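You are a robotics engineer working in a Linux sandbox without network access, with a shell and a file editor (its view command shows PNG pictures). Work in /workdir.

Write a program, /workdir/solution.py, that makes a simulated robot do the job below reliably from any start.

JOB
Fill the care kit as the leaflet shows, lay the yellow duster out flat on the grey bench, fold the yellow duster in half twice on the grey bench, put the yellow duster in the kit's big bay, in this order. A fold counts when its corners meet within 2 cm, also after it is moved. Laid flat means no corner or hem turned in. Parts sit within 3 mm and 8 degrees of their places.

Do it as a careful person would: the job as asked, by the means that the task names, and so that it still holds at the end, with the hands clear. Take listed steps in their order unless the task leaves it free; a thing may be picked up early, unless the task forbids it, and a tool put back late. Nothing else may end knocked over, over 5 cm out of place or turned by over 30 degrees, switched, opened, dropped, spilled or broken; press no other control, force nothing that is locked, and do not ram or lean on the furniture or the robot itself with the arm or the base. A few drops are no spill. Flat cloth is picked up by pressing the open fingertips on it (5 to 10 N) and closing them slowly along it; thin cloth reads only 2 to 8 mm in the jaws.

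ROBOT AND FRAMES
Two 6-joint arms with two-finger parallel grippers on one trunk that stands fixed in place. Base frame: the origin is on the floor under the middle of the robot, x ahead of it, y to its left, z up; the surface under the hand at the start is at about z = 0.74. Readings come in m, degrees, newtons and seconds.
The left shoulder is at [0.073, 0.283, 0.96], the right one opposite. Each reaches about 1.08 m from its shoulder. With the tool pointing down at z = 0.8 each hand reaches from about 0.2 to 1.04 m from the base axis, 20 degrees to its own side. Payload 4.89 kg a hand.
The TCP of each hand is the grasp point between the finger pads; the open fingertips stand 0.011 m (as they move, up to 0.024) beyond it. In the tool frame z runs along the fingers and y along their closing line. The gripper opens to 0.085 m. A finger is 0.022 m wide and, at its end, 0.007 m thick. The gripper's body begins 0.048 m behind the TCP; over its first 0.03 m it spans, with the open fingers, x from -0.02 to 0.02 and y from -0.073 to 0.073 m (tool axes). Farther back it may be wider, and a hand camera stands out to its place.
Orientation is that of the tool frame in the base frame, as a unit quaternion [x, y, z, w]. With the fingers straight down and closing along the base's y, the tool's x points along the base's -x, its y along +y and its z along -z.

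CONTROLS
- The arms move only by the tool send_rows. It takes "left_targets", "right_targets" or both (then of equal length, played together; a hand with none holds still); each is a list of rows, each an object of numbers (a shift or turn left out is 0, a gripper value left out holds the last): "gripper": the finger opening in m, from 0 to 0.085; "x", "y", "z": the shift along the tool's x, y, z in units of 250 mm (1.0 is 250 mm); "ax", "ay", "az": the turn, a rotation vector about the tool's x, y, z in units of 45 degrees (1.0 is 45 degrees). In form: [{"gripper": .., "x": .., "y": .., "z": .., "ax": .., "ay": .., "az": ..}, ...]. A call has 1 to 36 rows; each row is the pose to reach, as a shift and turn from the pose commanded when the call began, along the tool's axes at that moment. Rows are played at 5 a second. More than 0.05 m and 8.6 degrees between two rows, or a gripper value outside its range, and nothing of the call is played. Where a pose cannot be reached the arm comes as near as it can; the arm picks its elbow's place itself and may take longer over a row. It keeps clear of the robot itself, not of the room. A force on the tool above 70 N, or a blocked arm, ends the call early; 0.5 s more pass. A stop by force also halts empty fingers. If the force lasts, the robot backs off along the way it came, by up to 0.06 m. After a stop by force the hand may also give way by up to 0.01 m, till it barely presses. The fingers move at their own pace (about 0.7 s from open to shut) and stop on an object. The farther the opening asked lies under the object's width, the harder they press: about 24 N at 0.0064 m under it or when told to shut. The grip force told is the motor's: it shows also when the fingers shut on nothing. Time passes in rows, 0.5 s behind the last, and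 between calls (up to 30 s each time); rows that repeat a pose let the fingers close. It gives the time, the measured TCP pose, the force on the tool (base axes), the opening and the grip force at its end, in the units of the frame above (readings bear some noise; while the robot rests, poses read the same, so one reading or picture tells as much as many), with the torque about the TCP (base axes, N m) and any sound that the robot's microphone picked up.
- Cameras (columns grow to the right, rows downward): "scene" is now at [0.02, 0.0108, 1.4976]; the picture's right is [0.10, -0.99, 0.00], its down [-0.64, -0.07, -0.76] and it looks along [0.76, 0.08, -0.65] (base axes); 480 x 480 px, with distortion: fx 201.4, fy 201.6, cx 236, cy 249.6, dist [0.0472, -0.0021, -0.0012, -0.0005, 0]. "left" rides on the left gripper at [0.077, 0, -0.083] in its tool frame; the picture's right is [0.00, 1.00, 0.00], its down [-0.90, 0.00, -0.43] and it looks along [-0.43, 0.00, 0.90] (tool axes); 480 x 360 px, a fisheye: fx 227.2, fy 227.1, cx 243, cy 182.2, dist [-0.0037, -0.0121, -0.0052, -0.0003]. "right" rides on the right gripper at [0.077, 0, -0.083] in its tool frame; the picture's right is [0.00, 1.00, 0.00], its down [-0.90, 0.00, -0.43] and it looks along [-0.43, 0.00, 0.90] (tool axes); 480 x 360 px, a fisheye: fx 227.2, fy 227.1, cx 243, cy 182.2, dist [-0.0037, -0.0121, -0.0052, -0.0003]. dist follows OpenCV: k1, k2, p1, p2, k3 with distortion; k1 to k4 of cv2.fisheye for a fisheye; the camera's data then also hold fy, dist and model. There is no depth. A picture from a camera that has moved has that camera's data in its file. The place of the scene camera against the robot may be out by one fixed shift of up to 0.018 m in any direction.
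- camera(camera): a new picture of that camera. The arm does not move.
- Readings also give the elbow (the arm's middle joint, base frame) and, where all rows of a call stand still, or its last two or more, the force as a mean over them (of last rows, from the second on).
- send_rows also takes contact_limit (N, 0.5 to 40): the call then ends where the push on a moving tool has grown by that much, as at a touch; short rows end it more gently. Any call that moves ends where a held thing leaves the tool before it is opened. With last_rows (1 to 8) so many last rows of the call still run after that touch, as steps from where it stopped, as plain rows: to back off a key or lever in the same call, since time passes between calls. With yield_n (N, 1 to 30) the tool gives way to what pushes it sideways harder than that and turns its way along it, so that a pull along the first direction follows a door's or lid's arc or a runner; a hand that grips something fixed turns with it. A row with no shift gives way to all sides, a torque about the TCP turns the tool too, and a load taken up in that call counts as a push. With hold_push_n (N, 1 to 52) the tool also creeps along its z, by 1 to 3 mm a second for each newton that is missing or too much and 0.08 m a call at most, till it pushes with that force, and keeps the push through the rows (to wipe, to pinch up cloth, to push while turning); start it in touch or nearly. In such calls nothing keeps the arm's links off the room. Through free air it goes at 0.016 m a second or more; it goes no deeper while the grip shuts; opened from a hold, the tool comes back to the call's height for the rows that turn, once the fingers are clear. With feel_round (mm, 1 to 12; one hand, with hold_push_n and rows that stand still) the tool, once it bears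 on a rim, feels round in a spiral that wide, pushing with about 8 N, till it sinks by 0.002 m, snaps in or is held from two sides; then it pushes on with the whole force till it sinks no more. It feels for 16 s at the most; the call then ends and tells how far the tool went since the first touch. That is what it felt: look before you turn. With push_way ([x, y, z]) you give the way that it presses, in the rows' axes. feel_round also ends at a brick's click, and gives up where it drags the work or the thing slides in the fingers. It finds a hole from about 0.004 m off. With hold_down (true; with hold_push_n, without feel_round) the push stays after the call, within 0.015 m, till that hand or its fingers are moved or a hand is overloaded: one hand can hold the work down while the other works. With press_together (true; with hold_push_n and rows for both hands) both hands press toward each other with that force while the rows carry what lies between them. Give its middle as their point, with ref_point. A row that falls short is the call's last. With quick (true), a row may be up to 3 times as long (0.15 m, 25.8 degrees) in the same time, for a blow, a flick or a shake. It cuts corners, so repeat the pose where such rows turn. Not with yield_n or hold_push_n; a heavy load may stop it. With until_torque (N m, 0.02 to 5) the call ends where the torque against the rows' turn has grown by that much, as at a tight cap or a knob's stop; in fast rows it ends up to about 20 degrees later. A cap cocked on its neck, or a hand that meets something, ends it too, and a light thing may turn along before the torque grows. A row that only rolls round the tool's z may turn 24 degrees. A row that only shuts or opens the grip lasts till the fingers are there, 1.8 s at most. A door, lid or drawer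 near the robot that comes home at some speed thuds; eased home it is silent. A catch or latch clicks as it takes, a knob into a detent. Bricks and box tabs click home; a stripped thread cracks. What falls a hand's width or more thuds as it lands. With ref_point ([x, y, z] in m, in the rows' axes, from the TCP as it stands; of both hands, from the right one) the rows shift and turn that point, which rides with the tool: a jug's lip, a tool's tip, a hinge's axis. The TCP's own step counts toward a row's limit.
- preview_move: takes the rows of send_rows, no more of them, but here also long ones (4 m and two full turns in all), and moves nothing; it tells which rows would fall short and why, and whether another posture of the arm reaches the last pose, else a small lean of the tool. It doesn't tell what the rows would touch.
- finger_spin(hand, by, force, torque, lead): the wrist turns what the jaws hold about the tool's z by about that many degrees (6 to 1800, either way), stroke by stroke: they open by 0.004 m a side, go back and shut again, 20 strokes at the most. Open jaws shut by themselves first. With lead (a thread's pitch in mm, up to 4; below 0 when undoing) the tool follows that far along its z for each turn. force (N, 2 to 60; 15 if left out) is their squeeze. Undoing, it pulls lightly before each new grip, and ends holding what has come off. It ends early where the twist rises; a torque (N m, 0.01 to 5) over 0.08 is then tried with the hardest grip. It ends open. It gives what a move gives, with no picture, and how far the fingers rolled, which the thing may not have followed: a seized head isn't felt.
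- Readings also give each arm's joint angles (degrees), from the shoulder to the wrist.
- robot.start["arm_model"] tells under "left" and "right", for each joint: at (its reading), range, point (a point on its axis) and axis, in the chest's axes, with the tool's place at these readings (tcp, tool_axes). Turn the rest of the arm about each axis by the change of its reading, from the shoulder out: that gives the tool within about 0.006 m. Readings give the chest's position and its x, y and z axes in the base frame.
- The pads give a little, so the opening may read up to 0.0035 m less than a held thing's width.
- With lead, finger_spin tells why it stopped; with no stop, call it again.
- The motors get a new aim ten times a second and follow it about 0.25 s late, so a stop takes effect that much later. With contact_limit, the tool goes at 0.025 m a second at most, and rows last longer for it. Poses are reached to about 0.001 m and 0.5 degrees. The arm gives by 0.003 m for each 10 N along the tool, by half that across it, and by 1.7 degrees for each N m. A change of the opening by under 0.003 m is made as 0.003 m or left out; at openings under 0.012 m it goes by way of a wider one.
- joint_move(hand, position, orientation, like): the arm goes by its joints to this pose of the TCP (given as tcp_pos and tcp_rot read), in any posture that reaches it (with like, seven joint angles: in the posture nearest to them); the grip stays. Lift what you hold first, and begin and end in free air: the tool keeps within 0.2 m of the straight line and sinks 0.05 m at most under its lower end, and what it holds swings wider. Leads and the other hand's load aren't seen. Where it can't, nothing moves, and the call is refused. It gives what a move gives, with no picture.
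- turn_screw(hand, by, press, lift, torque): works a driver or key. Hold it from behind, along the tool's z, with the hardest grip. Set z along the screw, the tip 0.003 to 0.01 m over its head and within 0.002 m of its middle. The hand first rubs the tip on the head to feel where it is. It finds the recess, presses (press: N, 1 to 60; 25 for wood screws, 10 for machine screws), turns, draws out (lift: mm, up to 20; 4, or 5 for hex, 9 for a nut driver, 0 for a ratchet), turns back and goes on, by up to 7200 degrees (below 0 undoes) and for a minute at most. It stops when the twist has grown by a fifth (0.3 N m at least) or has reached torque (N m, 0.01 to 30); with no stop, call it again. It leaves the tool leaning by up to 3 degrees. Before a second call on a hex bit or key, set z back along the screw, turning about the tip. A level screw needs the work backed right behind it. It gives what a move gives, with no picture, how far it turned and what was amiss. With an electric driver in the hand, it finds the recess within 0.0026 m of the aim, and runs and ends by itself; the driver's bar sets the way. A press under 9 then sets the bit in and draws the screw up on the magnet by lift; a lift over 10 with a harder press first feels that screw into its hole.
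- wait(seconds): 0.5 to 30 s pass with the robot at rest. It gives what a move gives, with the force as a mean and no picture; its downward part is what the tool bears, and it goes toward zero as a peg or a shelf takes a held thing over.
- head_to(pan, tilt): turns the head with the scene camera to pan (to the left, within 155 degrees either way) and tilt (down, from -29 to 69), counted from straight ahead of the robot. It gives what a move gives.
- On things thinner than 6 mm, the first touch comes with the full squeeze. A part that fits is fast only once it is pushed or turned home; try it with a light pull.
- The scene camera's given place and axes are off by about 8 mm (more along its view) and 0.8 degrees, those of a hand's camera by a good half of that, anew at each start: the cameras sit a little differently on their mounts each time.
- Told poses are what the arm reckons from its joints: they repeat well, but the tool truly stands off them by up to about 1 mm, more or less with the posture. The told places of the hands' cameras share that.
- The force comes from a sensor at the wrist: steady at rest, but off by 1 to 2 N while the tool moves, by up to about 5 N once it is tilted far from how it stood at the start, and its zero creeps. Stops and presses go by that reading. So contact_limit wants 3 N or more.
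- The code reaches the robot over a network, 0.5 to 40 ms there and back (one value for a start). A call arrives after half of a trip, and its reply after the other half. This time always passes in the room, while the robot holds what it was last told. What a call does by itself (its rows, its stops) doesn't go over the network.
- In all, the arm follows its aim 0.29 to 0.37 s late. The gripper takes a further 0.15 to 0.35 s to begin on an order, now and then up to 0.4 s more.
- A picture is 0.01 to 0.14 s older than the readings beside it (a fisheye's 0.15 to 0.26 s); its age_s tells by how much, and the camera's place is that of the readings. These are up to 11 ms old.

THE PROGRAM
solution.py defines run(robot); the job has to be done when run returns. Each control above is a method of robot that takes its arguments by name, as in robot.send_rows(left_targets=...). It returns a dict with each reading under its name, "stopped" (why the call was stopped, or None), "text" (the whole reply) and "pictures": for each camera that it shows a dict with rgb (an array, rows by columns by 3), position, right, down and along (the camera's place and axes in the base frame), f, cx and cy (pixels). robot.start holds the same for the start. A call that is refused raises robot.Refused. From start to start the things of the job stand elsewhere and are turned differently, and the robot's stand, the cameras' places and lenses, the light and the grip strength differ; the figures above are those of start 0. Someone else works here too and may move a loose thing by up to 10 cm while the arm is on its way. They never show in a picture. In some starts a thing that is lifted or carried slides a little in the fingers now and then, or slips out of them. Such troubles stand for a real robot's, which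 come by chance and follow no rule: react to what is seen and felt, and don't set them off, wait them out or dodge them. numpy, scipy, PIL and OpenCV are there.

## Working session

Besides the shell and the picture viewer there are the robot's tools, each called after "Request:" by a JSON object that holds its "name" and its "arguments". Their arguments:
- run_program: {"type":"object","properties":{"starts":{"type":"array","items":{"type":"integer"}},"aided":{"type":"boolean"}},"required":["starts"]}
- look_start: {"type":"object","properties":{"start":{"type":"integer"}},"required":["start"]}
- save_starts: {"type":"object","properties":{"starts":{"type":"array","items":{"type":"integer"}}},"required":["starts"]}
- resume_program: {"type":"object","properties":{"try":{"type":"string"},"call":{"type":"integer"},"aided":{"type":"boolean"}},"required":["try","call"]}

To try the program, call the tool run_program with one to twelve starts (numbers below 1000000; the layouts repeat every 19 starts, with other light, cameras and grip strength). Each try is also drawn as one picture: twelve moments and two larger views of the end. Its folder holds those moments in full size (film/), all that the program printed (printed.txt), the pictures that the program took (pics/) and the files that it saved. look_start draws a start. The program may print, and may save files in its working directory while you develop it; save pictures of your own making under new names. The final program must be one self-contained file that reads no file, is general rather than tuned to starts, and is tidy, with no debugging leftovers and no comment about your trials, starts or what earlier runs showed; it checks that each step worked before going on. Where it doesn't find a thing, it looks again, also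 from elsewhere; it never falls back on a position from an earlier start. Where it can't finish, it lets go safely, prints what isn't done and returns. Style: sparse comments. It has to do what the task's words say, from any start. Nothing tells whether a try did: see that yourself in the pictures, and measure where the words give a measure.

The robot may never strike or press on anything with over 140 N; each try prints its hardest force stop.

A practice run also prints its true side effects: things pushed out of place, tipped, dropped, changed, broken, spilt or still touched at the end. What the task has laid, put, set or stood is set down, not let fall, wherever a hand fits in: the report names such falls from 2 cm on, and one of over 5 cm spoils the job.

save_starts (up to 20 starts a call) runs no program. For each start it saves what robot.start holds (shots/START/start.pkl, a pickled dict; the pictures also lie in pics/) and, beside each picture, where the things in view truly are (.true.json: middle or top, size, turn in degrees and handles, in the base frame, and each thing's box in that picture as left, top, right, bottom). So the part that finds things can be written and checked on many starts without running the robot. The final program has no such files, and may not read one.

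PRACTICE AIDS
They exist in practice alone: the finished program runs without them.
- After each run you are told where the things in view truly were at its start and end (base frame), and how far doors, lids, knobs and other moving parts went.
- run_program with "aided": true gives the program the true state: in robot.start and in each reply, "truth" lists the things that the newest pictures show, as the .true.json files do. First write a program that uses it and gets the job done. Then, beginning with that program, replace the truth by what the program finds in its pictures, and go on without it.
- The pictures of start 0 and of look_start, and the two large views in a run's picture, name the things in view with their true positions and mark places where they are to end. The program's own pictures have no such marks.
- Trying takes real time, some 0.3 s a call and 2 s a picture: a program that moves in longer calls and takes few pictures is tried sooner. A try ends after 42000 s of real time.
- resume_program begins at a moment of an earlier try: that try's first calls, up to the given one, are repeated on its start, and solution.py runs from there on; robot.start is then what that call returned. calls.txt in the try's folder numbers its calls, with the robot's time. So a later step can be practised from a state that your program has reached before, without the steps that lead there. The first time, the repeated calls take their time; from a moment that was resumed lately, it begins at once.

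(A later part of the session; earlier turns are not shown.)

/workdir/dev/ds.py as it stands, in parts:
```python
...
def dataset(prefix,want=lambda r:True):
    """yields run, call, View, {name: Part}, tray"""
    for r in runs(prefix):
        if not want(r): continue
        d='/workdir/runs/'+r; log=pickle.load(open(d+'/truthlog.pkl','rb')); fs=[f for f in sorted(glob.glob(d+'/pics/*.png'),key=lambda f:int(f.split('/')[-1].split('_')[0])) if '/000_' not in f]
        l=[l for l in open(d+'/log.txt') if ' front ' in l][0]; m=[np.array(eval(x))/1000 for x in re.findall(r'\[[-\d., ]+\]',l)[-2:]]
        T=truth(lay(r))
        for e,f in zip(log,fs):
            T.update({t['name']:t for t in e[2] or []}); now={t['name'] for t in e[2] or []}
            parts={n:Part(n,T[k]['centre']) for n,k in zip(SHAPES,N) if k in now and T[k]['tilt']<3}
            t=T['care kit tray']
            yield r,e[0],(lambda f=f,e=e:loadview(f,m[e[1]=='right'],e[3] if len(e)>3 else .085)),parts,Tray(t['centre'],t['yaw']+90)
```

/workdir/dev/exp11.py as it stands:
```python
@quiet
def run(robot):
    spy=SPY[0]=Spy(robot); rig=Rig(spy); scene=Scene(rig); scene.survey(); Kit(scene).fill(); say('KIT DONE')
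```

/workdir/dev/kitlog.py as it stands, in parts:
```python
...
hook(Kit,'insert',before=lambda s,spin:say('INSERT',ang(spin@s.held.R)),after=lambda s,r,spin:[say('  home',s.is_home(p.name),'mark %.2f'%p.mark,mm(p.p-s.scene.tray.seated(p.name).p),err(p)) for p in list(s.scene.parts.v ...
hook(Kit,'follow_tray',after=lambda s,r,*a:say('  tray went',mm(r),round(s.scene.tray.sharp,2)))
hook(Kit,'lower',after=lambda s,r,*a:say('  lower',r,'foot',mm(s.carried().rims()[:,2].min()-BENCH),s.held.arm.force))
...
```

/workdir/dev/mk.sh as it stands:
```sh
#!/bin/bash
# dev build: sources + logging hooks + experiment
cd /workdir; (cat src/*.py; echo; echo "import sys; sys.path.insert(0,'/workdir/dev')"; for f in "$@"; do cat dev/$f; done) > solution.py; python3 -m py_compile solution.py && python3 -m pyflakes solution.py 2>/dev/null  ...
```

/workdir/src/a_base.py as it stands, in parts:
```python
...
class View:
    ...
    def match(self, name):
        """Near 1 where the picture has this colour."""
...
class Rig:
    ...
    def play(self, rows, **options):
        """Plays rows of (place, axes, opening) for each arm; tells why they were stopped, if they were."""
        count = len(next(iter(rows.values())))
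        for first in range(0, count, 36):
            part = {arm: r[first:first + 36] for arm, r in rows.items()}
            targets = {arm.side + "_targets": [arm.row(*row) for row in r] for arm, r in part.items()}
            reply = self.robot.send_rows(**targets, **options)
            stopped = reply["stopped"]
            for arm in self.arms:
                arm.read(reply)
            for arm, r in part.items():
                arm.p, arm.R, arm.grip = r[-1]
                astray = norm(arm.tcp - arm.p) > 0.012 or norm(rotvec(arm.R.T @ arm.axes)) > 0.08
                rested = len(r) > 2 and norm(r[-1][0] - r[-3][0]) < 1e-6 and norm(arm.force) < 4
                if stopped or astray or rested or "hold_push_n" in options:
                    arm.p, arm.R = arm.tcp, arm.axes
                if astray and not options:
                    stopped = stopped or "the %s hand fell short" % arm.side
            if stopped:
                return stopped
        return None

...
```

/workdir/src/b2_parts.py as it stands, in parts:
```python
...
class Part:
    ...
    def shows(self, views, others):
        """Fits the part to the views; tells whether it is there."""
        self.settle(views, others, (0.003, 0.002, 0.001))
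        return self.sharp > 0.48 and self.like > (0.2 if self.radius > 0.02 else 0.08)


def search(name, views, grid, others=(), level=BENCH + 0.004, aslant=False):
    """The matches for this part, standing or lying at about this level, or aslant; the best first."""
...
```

```bash
cd /workdir && sed -i 's/return self.sharp > 0.48 and self.like > (0.2 if self.radius > 0.02 else 0.08)/return self.sharp > 0.52 and self.like > (0.15 if self.radius > 0.02 else 0.02)/' src/b2_parts.py && cat > dev/ks.py <<'E'
import sys,re,glob
# kit summary: ks.py prefix [all]
for d in sorted(glob.glob(f'/workdir/runs/{sys.argv[1]}*')):
    print('==',d.split('/')[-1]); out=''
    def flush():
        if out and (len(sys.argv)>2 or re.search('!|SEEK|INSP|DONE',out) or out.count('feel')>1): print(' ',out[:330])
    for l in open(d+'/log.txt'):
        n=re.match(r'\s*\[(\d+) (\d+)s',l); l=re.sub(r'^\s*\[[^\]]*\]\s*','',l.rstrip())
        if l.startswith('TAKE'):
            flush(); m=re.match(r'TAKE (\w+) ?\w* (l|r)\w+ .*lean (\d+)',l); out=f'[{n[1]}] '+' '.join(m.groups())
        elif l.startswith('hold'): out+=' hold'+re.search(r'err (.*) w',l+' w').group(1).split(' w')[0].replace(' ','') if 'err' in l else ' hold?'
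        elif l.startswith('tray went') and float(l.split()[2])>2: out+=' t'+l.split()[2]
        elif l.startswith('lower'): out+=' '+l.split()[1][0]+l.split()[3]
        elif 'first touch' in l: out+=' feel'+str([round(x*1000,1) for x in eval(re.search(r'\[.*?\]',l).group())]).replace(' ','')
        elif l.startswith('SET'): out+=' SET'
        elif l.startswith('SEEK'): out+=f' SEEK@{n[1]}'
        elif l.startswith('found'): out+=' found'+l[5:].replace(' ','',1)[:75]
        elif l.startswith('INSPECT'): out+=' INSP'+l.split()[1][0]
        elif l.startswith('KIT DONE'): out+=f' DONE {n[2]}s'; break
        elif 'leant' in l: out+=' !LEANT'
        elif re.match(r'[<>_.a-zA-Z ]+: ',l) and 'send_rows' not in l: out+=' !'+l.split(': ',1)[1].replace('stopped in row','row')[:48]
    flush()
E
dev/mk.sh kitlog.py exp11.py
```

```text
(no output)
```

Request:
{"name": "run_program", "arguments": {"starts": [19,21,25,26,29,32,35,36,37,41], "aided": true}}

```text
start 19: the program ran to its end; ended at 702 s after 326 calls; force stops 0; side effects: none; picture: runs/031_start19/film.png
truly, at the start (base frame, m): green wax tin middle [0.777, -0.27, 0.766], turned -60.0 degrees; red wax tin middle [0.543, -0.267, 0.763], turned 161.0 degrees; oil bottle middle [0.93, -0.247, 0.757], turned -87.0 degrees; cream filler stick middle [0.602, -0.271, 0.783], turned -89.0 degrees; orange filler stick middle [0.621, -0.216, 0.783], turned -89.0 degrees; brown filler stick middle [0.704, -0.144, 0.783], turned -89.0 degrees; black filler stick middle [0.696, -0.206, 0.783], turned -89.0 degrees; round wax brush middle [0.75, -0.182, 0.788], turned -178.0 degrees; yellow duster middle [0.71, 0.117, 0.761], its own corners [[0.76, 0.178, 0.741], [0.799, 0.079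, 0.741], [0.659, 0.146, 0.762], [0.68, 0.21, 0.741]], 20% lying open; grey bench top [0.845, 0.11, 0.74], turned -90.0 degrees; kit's big bay top [0.644, 0.435, 0.746], turned -90.0 degrees; polish parts board middle [0.706, -0.206, 0.744], turned -89.0 degrees; care kit tray middle [0.705, 0.435, 0.751], turned -90.0 degrees
truly, at the end (base frame, m): green wax tin middle [0.777, -0.27, 0.766], turned -60.0 degrees; red wax tin middle [0.543, -0.267, 0.763], turned 161.0 degrees; oil bottle middle [0.93, -0.247, 0.757], turned -87.0 degrees; black filler stick middle [0.724, -0.057, 0.748], turned -2.0 degrees; round wax brush middle [0.75, -0.182, 0.788], turned -178.0 degrees; yellow duster middle [0.71, 0.117, 0.761], its own corners [[0.76, 0.178, 0.741], [0.799, 0.079, 0.741], [0.659, 0.146, 0.762], [0.68, 0.21, 0.741]], 20% lying open; grey bench top [0.845, 0.11, 0.74], turned -90.0 degrees; polish parts board middle [0.706, -0.206, 0.744], turned -89.0 degrees; care kit leaflet middle [1.043, 0.22, 0.873], turned -82.0 degrees

start 21: the program ran to its end; ended at 564 s after 312 calls; force stops 0; side effects: none; picture: runs/031_start21/film.png
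truly, at the start (base frame, m): green wax tin middle [0.511, -0.24, 0.766], turned 22.0 degrees; red wax tin middle [0.444, -0.337, 0.764], turned 176.0 degrees; oil bottle middle [0.732, -0.236, 0.79], turned -5.0 degrees; cream filler stick middle [0.514, -0.383, 0.783], turned -76.0 degrees; orange filler stick middle [0.52, -0.326, 0.783], turned -76.0 degrees; brown filler stick middle [0.586, -0.238, 0.783], turned -76.0 degrees; black filler stick middle [0.591, -0.3, 0.783], turned -76.0 degrees; round wax brush middle [0.699, -0.319, 0.788], turned 16.0 degrees; yellow duster middle [0.604, -0.014, 0.762], its own corners [[0.658, 0.052, 0.741], [0.701, -0.037, 0.741], [0.585, 0.015, 0.797], [0.57, 0.09, 0.741]], 20% lying open; grey bench top [0.745, 0.01, 0.74], turned -90.0 degrees; kit's big bay top [0.544, 0.335, 0.746], turned -90.0 degrees; care kit tray middle [0.605, 0.335, 0.751], turned -90.0 degrees; polish parts board middle [0.601, -0.298, 0.744], turned -76.0 degrees; care kit leaflet middle [0.915, 0.045, 0.873], turned -95.0 degrees
truly, at the end (base frame, m): green wax tin middle [0.679, 0.415, 0.764], turned 68.0 degrees; red wax tin middle [0.679, 0.337, 0.764], turned -109.0 degrees; oil bottle middle [0.678, 0.259, 0.788], turned -5.0 degrees; cream filler stick middle [0.739, 0.433, 0.781], turned 14.0 degrees; orange filler stick middle [0.739, 0.388, 0.781], turned -2.0 degrees; brown filler stick middle [0.739, 0.343, 0.781], turned -61.0 degrees; black filler stick middle [0.739, 0.298, 0.781], turned -136.0 degrees; round wax brush middle [0.739, 0.246, 0.786], turned 1.0 degrees; yellow duster middle [0.604, -0.014, 0.762], its own corners [[0.658, 0.052, 0.741], [0.701, -0.037, 0.741], [0.585, 0.015, 0.797], [0.57, 0.09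, 0.741]], 20% lying open; grey bench top [0.745, 0.01, 0.74], turned -90.0 degrees; kit's big bay top [0.545, 0.337, 0.746], turned -90.0 degrees; care kit tray middle [0.606, 0.337, 0.751], turned -90.0 degrees; care kit leaflet middle [0.915, 0.045, 0.873], turned -95.0 degrees

start 25: the program ran to its end; ended at 577 s after 294 calls; force stops 0; side effects: none; picture: runs/031_start25/film.png
truly, at the start (base frame, m): green wax tin middle [0.892, -0.367, 0.763], turned -48.0 degrees; red wax tin middle [0.668, -0.29, 0.766], turned -83.0 degrees; oil bottle middle [0.802, -0.335, 0.79], turned -70.0 degrees; cream filler stick middle [0.617, -0.42, 0.783], turned -97.0 degrees; orange filler stick middle [0.643, -0.369, 0.783], turned -97.0 degrees; brown filler stick middle [0.736, -0.309, 0.783], turned -97.0 degrees; black filler stick middle [0.719, -0.37, 0.783], turned -97.0 degrees; round wax brush middle [0.81, -0.434, 0.788], turned -83.0 degrees; yellow duster middle [0.729, -0.073, 0.761], its own corners [[0.77, -0.007, 0.741], [0.832, -0.083, 0.743], [0.684, -0.052, 0.79], [0.663, 0.025, 0.741]], 21% lying open; grey bench top [0.895, -0.04, 0.74], turned -90.0 degrees; kit's big bay top [0.694, 0.285, 0.746], turned -90.0 degrees; polish parts board middle [0.728, -0.371, 0.744], turned -97.0 degrees; care kit tray middle [0.755, 0.285, 0.751], turned -90.0 degrees
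truly, at the end (base frame, m): green wax tin middle [0.827, 0.363, 0.764], turned -32.0 degrees; red wax tin middle [0.827, 0.285, 0.764], turned -123.0 degrees; oil bottle middle [0.827, 0.206, 0.788], turned -36.0 degrees; cream filler stick middle [0.887, 0.381, 0.781], turned -30.0 degrees; orange filler stick middle [0.888, 0.336, 0.781], turned -21.0 degrees; brown filler stick middle [0.888, 0.29, 0.781], turned -22.0 degrees; black filler stick middle [0.887, 0.245, 0.781], turned 8.0 degrees; round wax brush middle [0.888, 0.193, 0.786], turned -92.0 degrees; yellow duster middle [0.727, -0.071, 0.758], its own corners [[0.77, -0.008, 0.741], [0.832, -0.082, 0.743], [0.67, -0.051, 0.782], [0.663, 0.029, 0.741]], 21% lying open; grey bench top [0.895, -0.04, 0.74], turned -90.0 degrees; kit's big bay top [0.694, 0.284, 0.746], turned -90.0 degrees; care kit tray middle [0.755, 0.284, 0.751], turned -90.0 degrees; care kit leaflet middle [1.071, -0.018, 0.873], turned -96.0 degrees

start 26: the program ran to its end; ended at 466 s after 224 calls; force stops 0; side effects: none; picture: runs/031_start26/film.png
truly, at the start (base frame, m): green wax tin middle [0.569, -0.404, 0.766], turned 20.0 degrees; red wax tin middle [0.388, -0.284, 0.766], turned -99.0 degrees; oil bottle middle [0.499, -0.431, 0.79], turned 47.0 degrees; cream filler stick middle [0.414, -0.422, 0.783], turned -88.0 degrees; orange filler stick middle [0.432, -0.368, 0.783], turned -88.0 degrees; brown filler stick middle [0.515, -0.295, 0.783], turned -88.0 degrees; black filler stick middle [0.507, -0.357, 0.783], turned -88.0 degrees; round wax brush middle [0.703, -0.298, 0.78], turned 75.0 degrees; yellow duster middle [0.47, -0.079, 0.758], its own corners [[0.526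, -0.046, 0.741], [0.581, -0.102, 0.741], [0.399, -0.061, 0.741], [0.449, 0.02, 0.741]], 23% lying open; grey bench top [0.695, -0.04, 0.74], turned -90.0 degrees; kit's big bay top [0.494, 0.285, 0.746], turned -90.0 degrees; polish parts board middle [0.517, -0.357, 0.744], turned -88.0 degrees; care kit tray middle [0.555, 0.285, 0.751], turned -90.0 degrees; care kit leaflet middle [0.85, 0.002, 0.873], turned -88.0 degrees
truly, at the end (base frame, m): green wax tin middle [0.627, 0.363, 0.764], turned 140.0 degrees; red wax tin middle [0.626, 0.285, 0.764], turned -67.0 degrees; oil bottle middle [0.625, 0.207, 0.788], turned 63.0 degrees; cream filler stick middle [0.688, 0.38, 0.781], turned 38.0 degrees; orange filler stick middle [0.688, 0.336, 0.781], turned -8.0 degrees; brown filler stick middle [0.687, 0.29, 0.781], turned -70.0 degrees; black filler stick middle [0.687, 0.246, 0.781], turned -103.0 degrees; round wax brush middle [0.686, 0.194, 0.786], turned 56.0 degrees; yellow duster middle [0.47, -0.079, 0.758], its own corners [[0.526, -0.046, 0.741], [0.581, -0.102, 0.741], [0.399, -0.061, 0.741], [0.449, 0.02, 0.741]], 23% lying open; grey bench top [0.695, -0.04, 0.74], turned -90.0 degrees; kit's big bay top [0.493, 0.286, 0.746], turned -90.0 degrees; care kit tray middle [0.554, 0.285, 0.751], turned -90.0 degrees; care kit leaflet middle [0.85, 0.002, 0.873], turned -88.0 degrees; polish parts board middle [0.517, -0.357, 0.744], turned -88.0 degrees

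start 29: the program ran to its end; ended at 700 s after 345 calls; force stops 0; side effects: none; picture: runs/031_start29/film.png
truly, at the start (base frame, m): green wax tin middle [0.633, -0.327, 0.766], turned 154.0 degrees; red wax tin middle [0.395, -0.347, 0.763], turned 18.0 degrees; oil bottle middle [0.602, -0.246, 0.79], turned -179.0 degrees; cream filler stick middle [0.457, -0.381, 0.783], turned -86.0 degrees; orange filler stick middle [0.473, -0.325, 0.783], turned -86.0 degrees; brown filler stick middle [0.552, -0.249, 0.783], turned -86.0 degrees; black filler stick middle [0.547, -0.312, 0.783], turned -86.0 degrees; round wax brush middle [0.745, -0.252, 0.753], turned -85.0 degrees; yellow duster middle [0.538, -0.035, 0.762], its own corners [[0.598, 0.028, 0.741], [0.641, -0.07, 0.745], [0.504, -0.014, 0.798], [0.517, 0.04, 0.744]], 21% lying open; grey bench top [0.695, 0.01, 0.74], turned -90.0 degrees; kit's big bay top [0.494, 0.335, 0.746], turned -90.0 degrees; care kit tray middle [0.555, 0.335, 0.751], turned -90.0 degrees; care kit leaflet middle [0.852, 0.115, 0.873], turned -94.0 degrees; polish parts board middle [0.557, -0.311, 0.744], turned -86.0 degrees
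truly, at the end (base frame, m): green wax tin middle [0.633, -0.327, 0.766], turned 154.0 degrees; red wax tin middle [0.395, -0.347, 0.763], turned 18.0 degrees; oil bottle middle [0.602, -0.246, 0.79], turned -179.0 degrees; cream filler stick middle [0.689, 0.429, 0.781], turned -101.0 degrees; orange filler stick middle [0.688, 0.385, 0.781], turned -11.0 degrees; brown filler stick middle [0.688, 0.339, 0.781], turned -11.0 degrees; black filler stick middle [0.688, 0.295, 0.781], turned -27.0 degrees; round wax brush middle [0.676, 0.139, 0.753], turned 1.0 degrees; yellow duster middle [0.538, -0.035, 0.762], its own corners [[0.598, 0.028, 0.741], [0.641, -0.07, 0.745], [0.504, -0.014, 0.798], [0.517, 0.04, 0.744]], 21% lying open; grey bench top [0.695, 0.01, 0.74], turned -90.0 degrees; kit's big bay top [0.494, 0.335, 0.746], turned -90.0 degrees; care kit tray middle [0.555, 0.334, 0.751], turned -90.0 degrees; care kit leaflet middle [0.852, 0.115, 0.873], turned -94.0 degrees

start 32: the program ran to its end; ended at 1054 s after 476 calls; force stops 0; side effects: none; picture: runs/031_start32/film.png
truly, at the start (base frame, m): green wax tin middle [0.822, -0.387, 0.764], turned -54.0 degrees; red wax tin middle [0.494, -0.331, 0.762], turned -44.0 degrees; oil bottle middle [0.753, -0.297, 0.79], turned -44.0 degrees; cream filler stick middle [0.558, -0.368, 0.783], turned -92.0 degrees; orange filler stick middle [0.581, -0.314, 0.783], turned -92.0 degrees; brown filler stick middle [0.668, -0.248, 0.783], turned -92.0 degrees; black filler stick middle [0.656, -0.309, 0.783], turned -92.0 degrees; round wax brush middle [0.706, -0.23, 0.788], turned -180.0 degrees; yellow duster middle [0.633, 0.066, 0.764], its own corners [[0.704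, 0.089, 0.741], [0.706, -0.005, 0.745], [0.587, 0.086, 0.793], [0.652, 0.161, 0.741]], 19% lying open; grey bench top [0.795, 0.01, 0.74], turned -90.0 degrees; kit's big bay top [0.594, 0.335, 0.746], turned -90.0 degrees; polish parts board middle [0.666, -0.31, 0.744], turned -92.0 degrees; care kit tray middle [0.655, 0.335, 0.751], turned -90.0 degrees
truly, at the end (base frame, m): green wax tin middle [0.822, -0.387, 0.764], turned -54.0 degrees; red wax tin middle [0.494, -0.331, 0.762], turned -44.0 degrees; oil bottle middle [0.753, -0.297, 0.79], turned -44.0 degrees; cream filler stick middle [0.788, 0.429, 0.781], turned -78.0 degrees; orange filler stick middle [0.789, 0.384, 0.781], turned -33.0 degrees; brown filler stick middle [0.788, 0.34, 0.781], turned -47.0 degrees; black filler stick middle [0.788, 0.295, 0.781], turned -32.0 degrees; round wax brush middle [0.806, 0.284, 0.775], turned 145.0 degrees; yellow duster middle [0.633, 0.066, 0.764], its own corners [[0.704, 0.089, 0.741], [0.706, -0.005, 0.745], [0.587, 0.086, 0.793], [0.652, 0.161, 0.741]], 19% lying open; grey bench top [0.795, 0.01, 0.74], turned -90.0 degrees; kit's big bay top [0.594, 0.334, 0.746], turned -90.0 degrees; care kit tray middle [0.655, 0.334, 0.751], turned -90.0 degrees; polish parts board middle [0.666, -0.31, 0.744], turned -92.0 degrees; care kit leaflet middle [0.95, -0.017, 0.873], turned -90.0 degrees

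start 35: the program ran to its end; ended at 536 s after 231 calls; force stops 0; side effects: none; picture: runs/031_start35/film.png
truly, at the start (base frame, m): green wax tin middle [0.596, -0.483, 0.766], turned -116.0 degrees; red wax tin middle [0.458, -0.332, 0.766], turned 123.0 degrees; oil bottle middle [0.714, -0.4, 0.79], turned 72.0 degrees; cream filler stick middle [0.484, -0.467, 0.783], turned -94.0 degrees; orange filler stick middle [0.508, -0.415, 0.783], turned -94.0 degrees; brown filler stick middle [0.598, -0.351, 0.783], turned -94.0 degrees; black filler stick middle [0.583, -0.412, 0.783], turned -94.0 degrees; round wax brush middle [0.789, -0.343, 0.753], turned -94.0 degrees; yellow duster middle [0.611, -0.104, 0.762], its own corners [[0.687, -0.066, 0.741], [0.695, -0.168, 0.749], [0.573, -0.056, 0.77], [0.602, -0.027, 0.741]], 19% lying open; grey bench top [0.745, -0.09, 0.74], turned -90.0 degrees; kit's big bay top [0.544, 0.235, 0.746], turned -90.0 degrees; polish parts board middle [0.593, -0.413, 0.744], turned -94.0 degrees; care kit tray middle [0.605, 0.235, 0.751], turned -90.0 degrees; care kit leaflet middle [0.926, -0.045, 0.873], turned -87.0 degrees
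truly, at the end (base frame, m): green wax tin middle [0.596, -0.483, 0.766], turned -116.0 degrees; red wax tin middle [0.458, -0.332, 0.766], turned 123.0 degrees; oil bottle middle [0.714, -0.4, 0.79], turned 72.0 degrees; cream filler stick middle [0.736, 0.33, 0.781], turned 40.0 degrees; orange filler stick middle [0.736, 0.285, 0.781], turned -20.0 degrees; brown filler stick middle [0.736, 0.24, 0.781], turned -19.0 degrees; black filler stick middle [0.735, 0.195, 0.781], turned -1.0 degrees; round wax brush middle [0.735, 0.143, 0.786], turned 164.0 degrees; yellow duster middle [0.611, -0.104, 0.762], its own corners [[0.687, -0.066, 0.741], [0.695, -0.168, 0.749], [0.573, -0.056, 0.77], [0.602, -0.027, 0.741]], 19% lying open; grey bench top [0.745, -0.09, 0.74], turned -90.0 degrees; kit's big bay top [0.542, 0.235, 0.746], turned -90.0 degrees; care kit tray middle [0.603, 0.234, 0.751], turned -90.0 degrees; polish parts board middle [0.593, -0.413, 0.744], turned -94.0 degrees; care kit leaflet middle [0.926, -0.045, 0.873], turned -87.0 degrees

start 36: the program ran to its end; ended at 468 s after 225 calls; force stops 0; side effects: none; picture: runs/031_start36/film.png
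truly, at the start (base frame, m): green wax tin middle [0.798, -0.484, 0.766], turned 16.0 degrees; red wax tin middle [0.581, -0.349, 0.766], turned -93.0 degrees; oil bottle middle [0.785, -0.404, 0.79], turned 163.0 degrees; cream filler stick middle [0.57, -0.473, 0.783], turned -93.0 degrees; orange filler stick middle [0.592, -0.42, 0.783], turned -93.0 degrees; brown filler stick middle [0.68, -0.354, 0.783], turned -93.0 degrees; black filler stick middle [0.668, -0.415, 0.783], turned -93.0 degrees; round wax brush middle [0.76, -0.346, 0.788], turned 74.0 degrees; yellow duster middle [0.687, -0.069, 0.76], its own corners [[0.755, -0.032, 0.754], [0.763, -0.142, 0.741], [0.655, -0.023, 0.784], [0.698, 0.043, 0.741]], 21% lying open; grey bench top [0.845, -0.09, 0.74], turned -90.0 degrees; kit's big bay top [0.644, 0.235, 0.746], turned -90.0 degrees; polish parts board middle [0.678, -0.416, 0.744], turned -93.0 degrees; care kit tray middle [0.705, 0.235, 0.751], turned -90.0 degrees; care kit leaflet middle [1.0, -0.133, 0.873], turned -82.0 degrees
truly, at the end (base frame, m): green wax tin middle [0.798, -0.484, 0.766], turned 16.0 degrees; red wax tin middle [0.581, -0.349, 0.766], turned -93.0 degrees; oil bottle middle [0.785, -0.404, 0.79], turned 163.0 degrees; cream filler stick middle [0.895, 0.294, 0.759], turned 129.0 degrees; orange filler stick middle [0.592, -0.42, 0.783], turned -93.0 degrees; brown filler stick middle [0.68, -0.354, 0.783], turned -93.0 degrees; black filler stick middle [0.668, -0.415, 0.783], turned -93.0 degrees; round wax brush middle [0.76, -0.346, 0.788], turned 74.0 degrees; yellow duster middle [0.687, -0.069, 0.76], its own corners [[0.755, -0.032, 0.754], [0.763, -0.142, 0.741], [0.655, -0.023, 0.784], [0.698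, 0.043, 0.741]], 21% lying open; grey bench top [0.845, -0.09, 0.74], turned -90.0 degrees; kit's big bay top [0.644, 0.235, 0.746], turned -90.0 degrees; care kit tray middle [0.705, 0.235, 0.751], turned -90.0 degrees; polish parts board middle [0.678, -0.416, 0.744], turned -93.0 degrees; care kit leaflet middle [1.0, -0.133, 0.873], turned -82.0 degrees

start 37: the program ran to its end; ended at 409 s after 227 calls; force stops 0; side effects: none; picture: runs/031_start37/film.png
truly, at the start (base frame, m): green wax tin middle [0.832, -0.272, 0.766], turned -69.0 degrees; red wax tin middle [0.556, -0.19, 0.765], turned -10.0 degrees; oil bottle middle [0.794, -0.188, 0.79], turned 20.0 degrees; cream filler stick middle [0.61, -0.274, 0.783], turned -89.0 degrees; orange filler stick middle [0.629, -0.22, 0.783], turned -89.0 degrees; brown filler stick middle [0.712, -0.148, 0.783], turned -89.0 degrees; black filler stick middle [0.703, -0.21, 0.783], turned -89.0 degrees; round wax brush middle [0.877, -0.176, 0.78], turned 78.0 degrees; yellow duster middle [0.685, 0.13, 0.759], its own corners [[0.742, 0.178, 0.741], [0.783, 0.082, 0.744], [0.675, 0.172, 0.785], [0.612, 0.211, 0.745]], 22% lying open; grey bench top [0.845, 0.11, 0.74], turned -90.0 degrees; kit's big bay top [0.644, 0.435, 0.746], turned -90.0 degrees; care kit tray middle [0.705, 0.435, 0.751], turned -90.0 degrees; polish parts board middle [0.713, -0.21, 0.744], turned -89.0 degrees
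truly, at the end (base frame, m): green wax tin middle [0.778, 0.513, 0.764], turned -22.0 degrees; red wax tin middle [0.777, 0.436, 0.764], turned -39.0 degrees; oil bottle middle [0.777, 0.357, 0.788], turned 20.0 degrees; cream filler stick middle [0.839, 0.531, 0.781], turned -103.0 degrees; orange filler stick middle [0.838, 0.486, 0.781], turned -13.0 degrees; brown filler stick middle [0.839, 0.441, 0.781], turned -74.0 degrees; black filler stick middle [0.839, 0.396, 0.781], turned -28.0 degrees; round wax brush middle [0.838, 0.344, 0.786], turned 137.0 degrees; yellow duster middle [0.685, 0.13, 0.759], its own corners [[0.742, 0.178, 0.741], [0.783, 0.082, 0.744], [0.675, 0.172, 0.785], [0.612, 0.211, 0.745]], 22% lying open; grey bench top [0.845, 0.11, 0.74], turned -90.0 degrees; kit's big bay top [0.644, 0.435, 0.746], turned -90.0 degrees; care kit tray middle [0.705, 0.435, 0.751], turned -90.0 degrees; care kit leaflet middle [1.037, 0.095, 0.873], turned -86.0 degrees

start 41: the program ran to its end; ended at 415 s after 195 calls; force stops 0; side effects: none; picture: runs/031_start41/film.png
truly, at the start (base frame, m): green wax tin middle [0.834, -0.33, 0.766], turned -40.0 degrees; red wax tin middle [0.572, -0.193, 0.766], turned -76.0 degrees; oil bottle middle [0.775, -0.183, 0.79], turned -177.0 degrees; cream filler stick middle [0.596, -0.336, 0.783], turned -87.0 degrees; orange filler stick middle [0.613, -0.281, 0.783], turned -87.0 degrees; brown filler stick middle [0.695, -0.207, 0.783], turned -87.0 degrees; black filler stick middle [0.688, -0.269, 0.783], turned -87.0 degrees; round wax brush middle [0.564, -0.253, 0.788], turned -86.0 degrees; yellow duster middle [0.713, 0.032, 0.763], its own corners [[0.772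, 0.046, 0.741], [0.784, -0.042, 0.744], [0.682, 0.081, 0.781], [0.681, 0.134, 0.744]], 19% lying open; grey bench top [0.845, 0.06, 0.74], turned -90.0 degrees; kit's big bay top [0.644, 0.385, 0.746], turned -90.0 degrees; polish parts board middle [0.698, -0.268, 0.744], turned -87.0 degrees; care kit tray middle [0.705, 0.385, 0.751], turned -90.0 degrees
truly, at the end (base frame, m): green wax tin middle [0.779, 0.462, 0.764], turned 6.0 degrees; red wax tin middle [0.778, 0.384, 0.764], turned -76.0 degrees; oil bottle middle [0.776, 0.306, 0.788], turned -172.0 degrees; cream filler stick middle [0.84, 0.479, 0.781], turned -88.0 degrees; orange filler stick middle [0.839, 0.435, 0.781], turned 2.0 degrees; brown filler stick middle [0.839, 0.39, 0.781], turned -73.0 degrees; black filler stick middle [0.838, 0.344, 0.781], turned -25.0 degrees; round wax brush middle [0.837, 0.292, 0.786], turned -131.0 degrees; yellow duster middle [0.713, 0.032, 0.763], its own corners [[0.772, 0.046, 0.741], [0.784, -0.042, 0.744], [0.682, 0.081, 0.781], [0.681, 0.134, 0.744]], 19% lying open; grey bench top [0.845, 0.06, 0.74], turned -90.0 degrees; kit's big bay top [0.644, 0.386, 0.746], turned -91.0 degrees; care kit tray middle [0.705, 0.385, 0.751], turned -91.0 degrees; care kit leaflet middle [1.055, 0.171, 0.873], turned -93.0 degrees
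```

```bash
cd /workdir && python3 dev/ks.py 031
```

```text
== 031_start19
  [77] black l 0 !row 11 (left hand): the held thing left the tool SEEK@90 found[ 0.7241 -0.0559  0.748 ] 0.88 err [0.1, 1.1, 0.0] tilt 90/90
  [98] black l 0 !it is not where it was SEEK@110 found[ 0.7241 -0.0567  0.7479] 0.79 err [0.1, 0.3, -0.1] tilt 90/90
  [118] black l 0 !it is not where it was SEEK@122 found[ 0.724  -0.0568  0.7484] 0.80 err [-0.0, 0.2, 0.4] tilt 90/90
  [130] black l 0 !it is not where it was SEEK@134 found[ 0.724  -0.0556  0.7481] 0.89 err [0.0, 1.4, 0.1] tilt 90/90
  [142] black l 0 !it is not where it was SEEK@154 found[ 0.7241 -0.0558  0.748 ] 0.91 err [0.1, 1.2, -0.0] tilt 90/90
  [162] black l 0 !it is not where it was SEEK@174 found[ 0.7242 -0.056   0.7478] 0.91 err [0.2, 1.0, -0.2] tilt 90/90
  [182] black l 0 !it is not where it was SEEK@194 found[ 0.724  -0.0557  0.7483] 0.89 err [-0.0, 1.3, 0.3] tilt 90/90
  [202] black l 0 !it is not where it was SEEK@214 found[ 0.7241 -0.0558  0.7478] 0.91 err [0.1, 1.2, -0.2] tilt 90/90
  [222] black l 0 !it is not where it was SEEK@234 found[ 0.7241 -0.0566  0.748 ] 0.79 err [0.1, 0.4, -0.0] tilt 90/90
  [242] black l 0 !it is not where it was SEEK@246 found[ 0.724  -0.0557  0.7483] 0.90 err [0.0, 1.3, 0.3] tilt 90/90
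  [254] black l 0 !it is not where it was SEEK@266 found[ 0.724  -0.0559  0.7483] 0.90 err [0.0, 1.1, 0.3] tilt 90/90
  [274] black l 0 !it is not where it was SEEK@286 found[ 0.724  -0.0556  0.748 ] 0.91 err [-0.0, 1.4, -0.0] tilt 90/90
  [294] black l 0 !it is not where it was SEEK@306 found[ 0.7242 -0.0557  0.7479] 0.91 err [0.2, 1.3, -0.1] tilt 90/90
  [314] black l 0 !it is not where it was !f(robot) !the black stick is not in the kit
== 031_start21
  [128] green l 0 hold[0.2,-0.6,0.2]tilt0/0 T19.9 feel[-2.0,-1.2,-7.3] T11.7 INSPF SEEK@153 INSPF found[0.6775 0.4126 0.7715] 0.56 err [1.5, -0.4, 0.5] tilt 31/18
  [165] green l 31 !it is not where it was SEEK@175 INSPF found[0.6776 0.4124 0.7717] 0.63 err [1.6, -0.6, 0.7] tilt 31/18
  [187] green l 31 !it is not where it was SEEK@189 INSPF found[0.6775 0.4126 0.7718] 0.57 err [1.5, -0.4, 0.8] tilt 31/18
  [201] green l 31 !it is not where it was SEEK@211 INSPF found[0.6774 0.4123 0.7729] 0.54 err [1.4, -0.7, 1.9] tilt 30/18
  [289] bottle l 15 hold[0.2,-0.7,0.1]tilt0/0 F14.1 T5.9 INSPT DONE 564s
== 031_start25
  [95] brush r 0 SET hold[-0.2,1.7,8.2]tilt0/1 !it did not touch down where expected
  [151] green l 0 !row 7 (left hand): the held thing left the tool; T15.2 SEEK@168 INSPF found[0.8457 0.1315 0.7599] 0.69 err [0.7, 2.5, 1.9] tilt 10/0
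  [212] red l 15 !row 11 (left hand): the held thing left the tool F-10.0 SEEK@227 found[ 0.683  -0.1995  0.7581] 0.64 err [-0.0, 0.5, 0.1] tilt 0/0
  [269] bottle l 0 hold[0.1,0.7,1.0]tilt0/0 F13.3 T6.6 INSPT DONE 577s
== 031_start26
   SEEK@21 found[ 0.4127 -0.4225  0.7831] 0.65 err [-1.3, -0.5, 0.1] tilt 0/0
  [103] brush l 15 !row 9 (left hand): the held thing left the tool; F-10.0 SEEK@120 found[ 0.5998 -0.0993  0.7542] 0.72 err [-0.2, -0.3, 1.2] tilt 90/88
  [201] bottle l 15 hold[1.0,-0.6,0.2]tilt0/0 F13.4 T5.8 INSPT DONE 466s
== 031_start29
  [79] black l 0 !it is not where it was SEEK@81 found[ 0.547  -0.3111  0.783 ] 0.84 err [-0.0, 0.9, 0.0] tilt 0/0
  [89] black l 0 !it is not where it was SEEK@93 found[ 0.5471 -0.3111  0.783 ] 0.89 err [0.1, 0.9, 0.0] tilt 0/0
  [101] black l 0 !it is not where it was SEEK@105 found[ 0.5471 -0.3111  0.783 ] 0.84 err [0.1, 0.9, 0.0] tilt 0/0
  [113] black l 0 !it is not where it was SEEK@117 found[ 0.5473 -0.3113  0.783 ] 0.85 err [0.3, 0.7, 0.0] tilt 0/0
  [144] brush r 0 !it is not where it was SEEK@146 found[ 0.7457 -0.2509  0.7531] 0.75 err [0.7, 1.1, 0.1] tilt 90/88
  [169] brush l 42 !the hand touched something on its way to it SEEK@180 found[0.6767 0.1399 0.7533] 0.60 err [0.7, 0.9, 0.3] tilt 90/88
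  [186] brush l 42 !the hand touched something on its way to it SEEK@195 found[0.6766 0.1401 0.7537] 0.61 err [0.6, 1.1, 0.7] tilt 90/88
  [201] brush l 42 !the hand touched something on its way to it SEEK@210 found[0.6767 0.14   0.7536] 0.62 err [0.7, 1.0, 0.6] tilt 90/88
  [216] brush l 42 !the hand touched something on its way to it SEEK@225 found[0.6766 0.1401 0.7539] 0.59 err [0.6, 1.1, 0.9] tilt 90/88
  [231] brush l 42 !the hand touched something on its way to it SEEK@240 found[0.6767 0.1402 0.7532] 0.61 err [0.7, 1.2, 0.2] tilt 90/88
  [246] brush l 42 !the hand touched something on its way to it SEEK@255 found[0.6767 0.1398 0.7533] 0.59 err [0.7, 0.8, 0.3] tilt 90/88
  [261] brush l 42 !the hand touched something on its way to it SEEK@270 found[0.6767 0.1403 0.7533] 0.60 err [0.7, 1.3, 0.3] tilt 90/88
  [276] brush l 42 !the hand touched something on its way to it SEEK@285 found[0.6767 0.1399 0.7535] 0.60 err [0.7, 0.9, 0.5] tilt 90/88
  [291] brush l 42 !the hand touched something on its way to it SEEK@300 found[0.6767 0.1402 0.7534] 0.59 err [0.7, 1.2, 0.4] tilt 90/88
  [306] brush l 42 !the hand touched something on its way to it SEEK@315 found[0.6768 0.1398 0.7533] 0.60 err [0.8, 0.8, 0.3] tilt 90/88
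  [321] brush l 42 !the hand touched something on its way to it SEEK@330 found[0.6767 0.14   0.7538] 0.59 err [0.7, 1.0, 0.8] tilt 90/88
  [336] brush l 42 !the hand touched something on its way to it !f(robot) !the brush is not in the kit
== 031_start32
  [95] brush l 15 hold[0.9,1.4,-0.0]tilt0/0 T21.8 feel[-1.4,4.4,-4.1] hold[2.0,3.3,-3.6]tilt1/4 T17.5 feel[3.6,-3.3,-3.6] T14.0 INSPF SEEK@126 INSPF found[0.8102 0.2817 0.7755] 0.57 err [0.2, -0.3, 0.5] tilt 96/90 !no hand can take it SEEK@138 INSPF found[ 1.0592 -0.0118  0.7801] 0.69 err [249.2, -293.8, 5.1] tilt 114/90 !no hand 
  [198] brush l 0 !it is not where it was SEEK@208 INSPF found[ 1.0298 -0.0328  0.7991] 0.55 err [223.8, -316.8, 24.1] tilt 81/89 !no hand can take it SEEK@226 found[ 1.028  -0.0302  0.8008] 0.54 err [222.0, -314.2, 25.8] tilt 80/89 !no hand can take it SEEK@250 found[0.8461 0.3066 0.7587] 0.65 err [40.1, 22.6, -16.3] tilt 52/89
  [292] brush l 0 !it is not where it was SEEK@294 INSPF found[ 1.0278 -0.03    0.8009] 0.59 err [221.8, -314.0, 25.9] tilt 83/89 !no hand can take it SEEK@312 found[ 1.0287 -0.0296  0.8005] 0.54 err [222.7, -313.6, 25.5] tilt 81/89 !no hand can take it SEEK@336 found[ 1.0471 -0.0024  0.7893] 0.49 err [241.1, -286.4, 14.3] tilt 11
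  [474] brush l 7 !it is not where it was !f(robot) !the brush is not in the kit
== 031_start35
  [76] black l 30 hold[0.9,0.2,0.4]tilt0/0 T20.6 feel[-0.2,1.0,-2.2] T3.6 SEEK@94 found[ 0.7879 -0.3426  0.7557] 0.68 err [-1.1, 0.4, 2.7] tilt 90/88
  [136] brush l 0 hold[0.3,-0.1,-0.2]tilt0/0 F14.3 T6.0 !no hand can take it SEEK@153 found[ 0.5956 -0.4837  0.7661] 0.68 err [-0.4, -0.7, 0.1] tilt 0/0 !no hand can take it SEEK@159 found[ 0.5958 -0.4838  0.766 ] 0.69 err [-0.2, -0.8, 0.0] tilt 0/0 !no hand can take it SEEK@165 found[ 0.5957 -0.4837  0.7661] 0.67 err [-0.3, -0.7,
== 031_start36
  [21] cream l 30 !row 36 (left hand): the held thing left the tool F-10.0 SEEK@37 INSPF found[0.8718 0.2929 0.779 ] 0.35 err [-23.2, -1.1, 20.0] tilt 0/114
  [51] cream l 0 !it is not where it was SEEK@61 INSPF found[0.8955 0.2932 0.7598] 0.91 err [0.5, -0.8, 0.8] tilt 114/114 !no hand can take it SEEK@73 INSPF found[0.8955 0.2932 0.7597] 0.94 err [0.5, -0.8, 0.7] tilt 114/114 !no hand can take it SEEK@85 INSPF found[0.8955 0.2931 0.7602] 0.94 err [0.5, -0.9, 1.2] tilt 114/114 !no ha
  [159] cream l 0 !it is not where it was SEEK@169 INSPF found[0.8851 0.2935 0.7698] 0.48 err [-9.9, -0.5, 10.8] tilt 90/114
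  [183] cream l 0 !it is not where it was SEEK@185 INSPF found[0.8954 0.2931 0.7601] 0.94 err [0.4, -0.9, 1.1] tilt 114/114 !no hand can take it SEEK@197 INSPF found[0.8954 0.2931 0.7599] 0.95 err [0.4, -0.9, 0.9] tilt 114/114 !no hand can take it SEEK@209 INSPF found[0.8723 0.2932 0.7791] 0.25 err [-22.7, -0.8, 20.1] tilt 0/114
  [223] cream l 0 !it is not where it was !f(robot) !the cream stick is not in the kit
== 031_start37
  [129] green r 0 SET hold[0.7,0.0,6.5]tilt0/0 !it did not touch down where expected
  [143] green l 0 !it is not where it was SEEK@147 found[0.8088 0.0048 0.7581] 0.58 err [-0.2, -0.2, 0.1] tilt 0/0
  [204] bottle l 15 hold[0.2,-0.6,0.2]tilt0/0 F14.1 T5.9 INSPT DONE 409s
== 031_start41
  [164] bottle l 15 hold[0.2,-0.3,12.8]tilt0/1 T18.8 feel[-0.5,1.3,-1.4] hold[-0.3,-0.6,11.1]tilt0/1 T17.2 feel[4.4,-3.4,-0.8] T15.8 t2.4 INSPT DONE 415s
```

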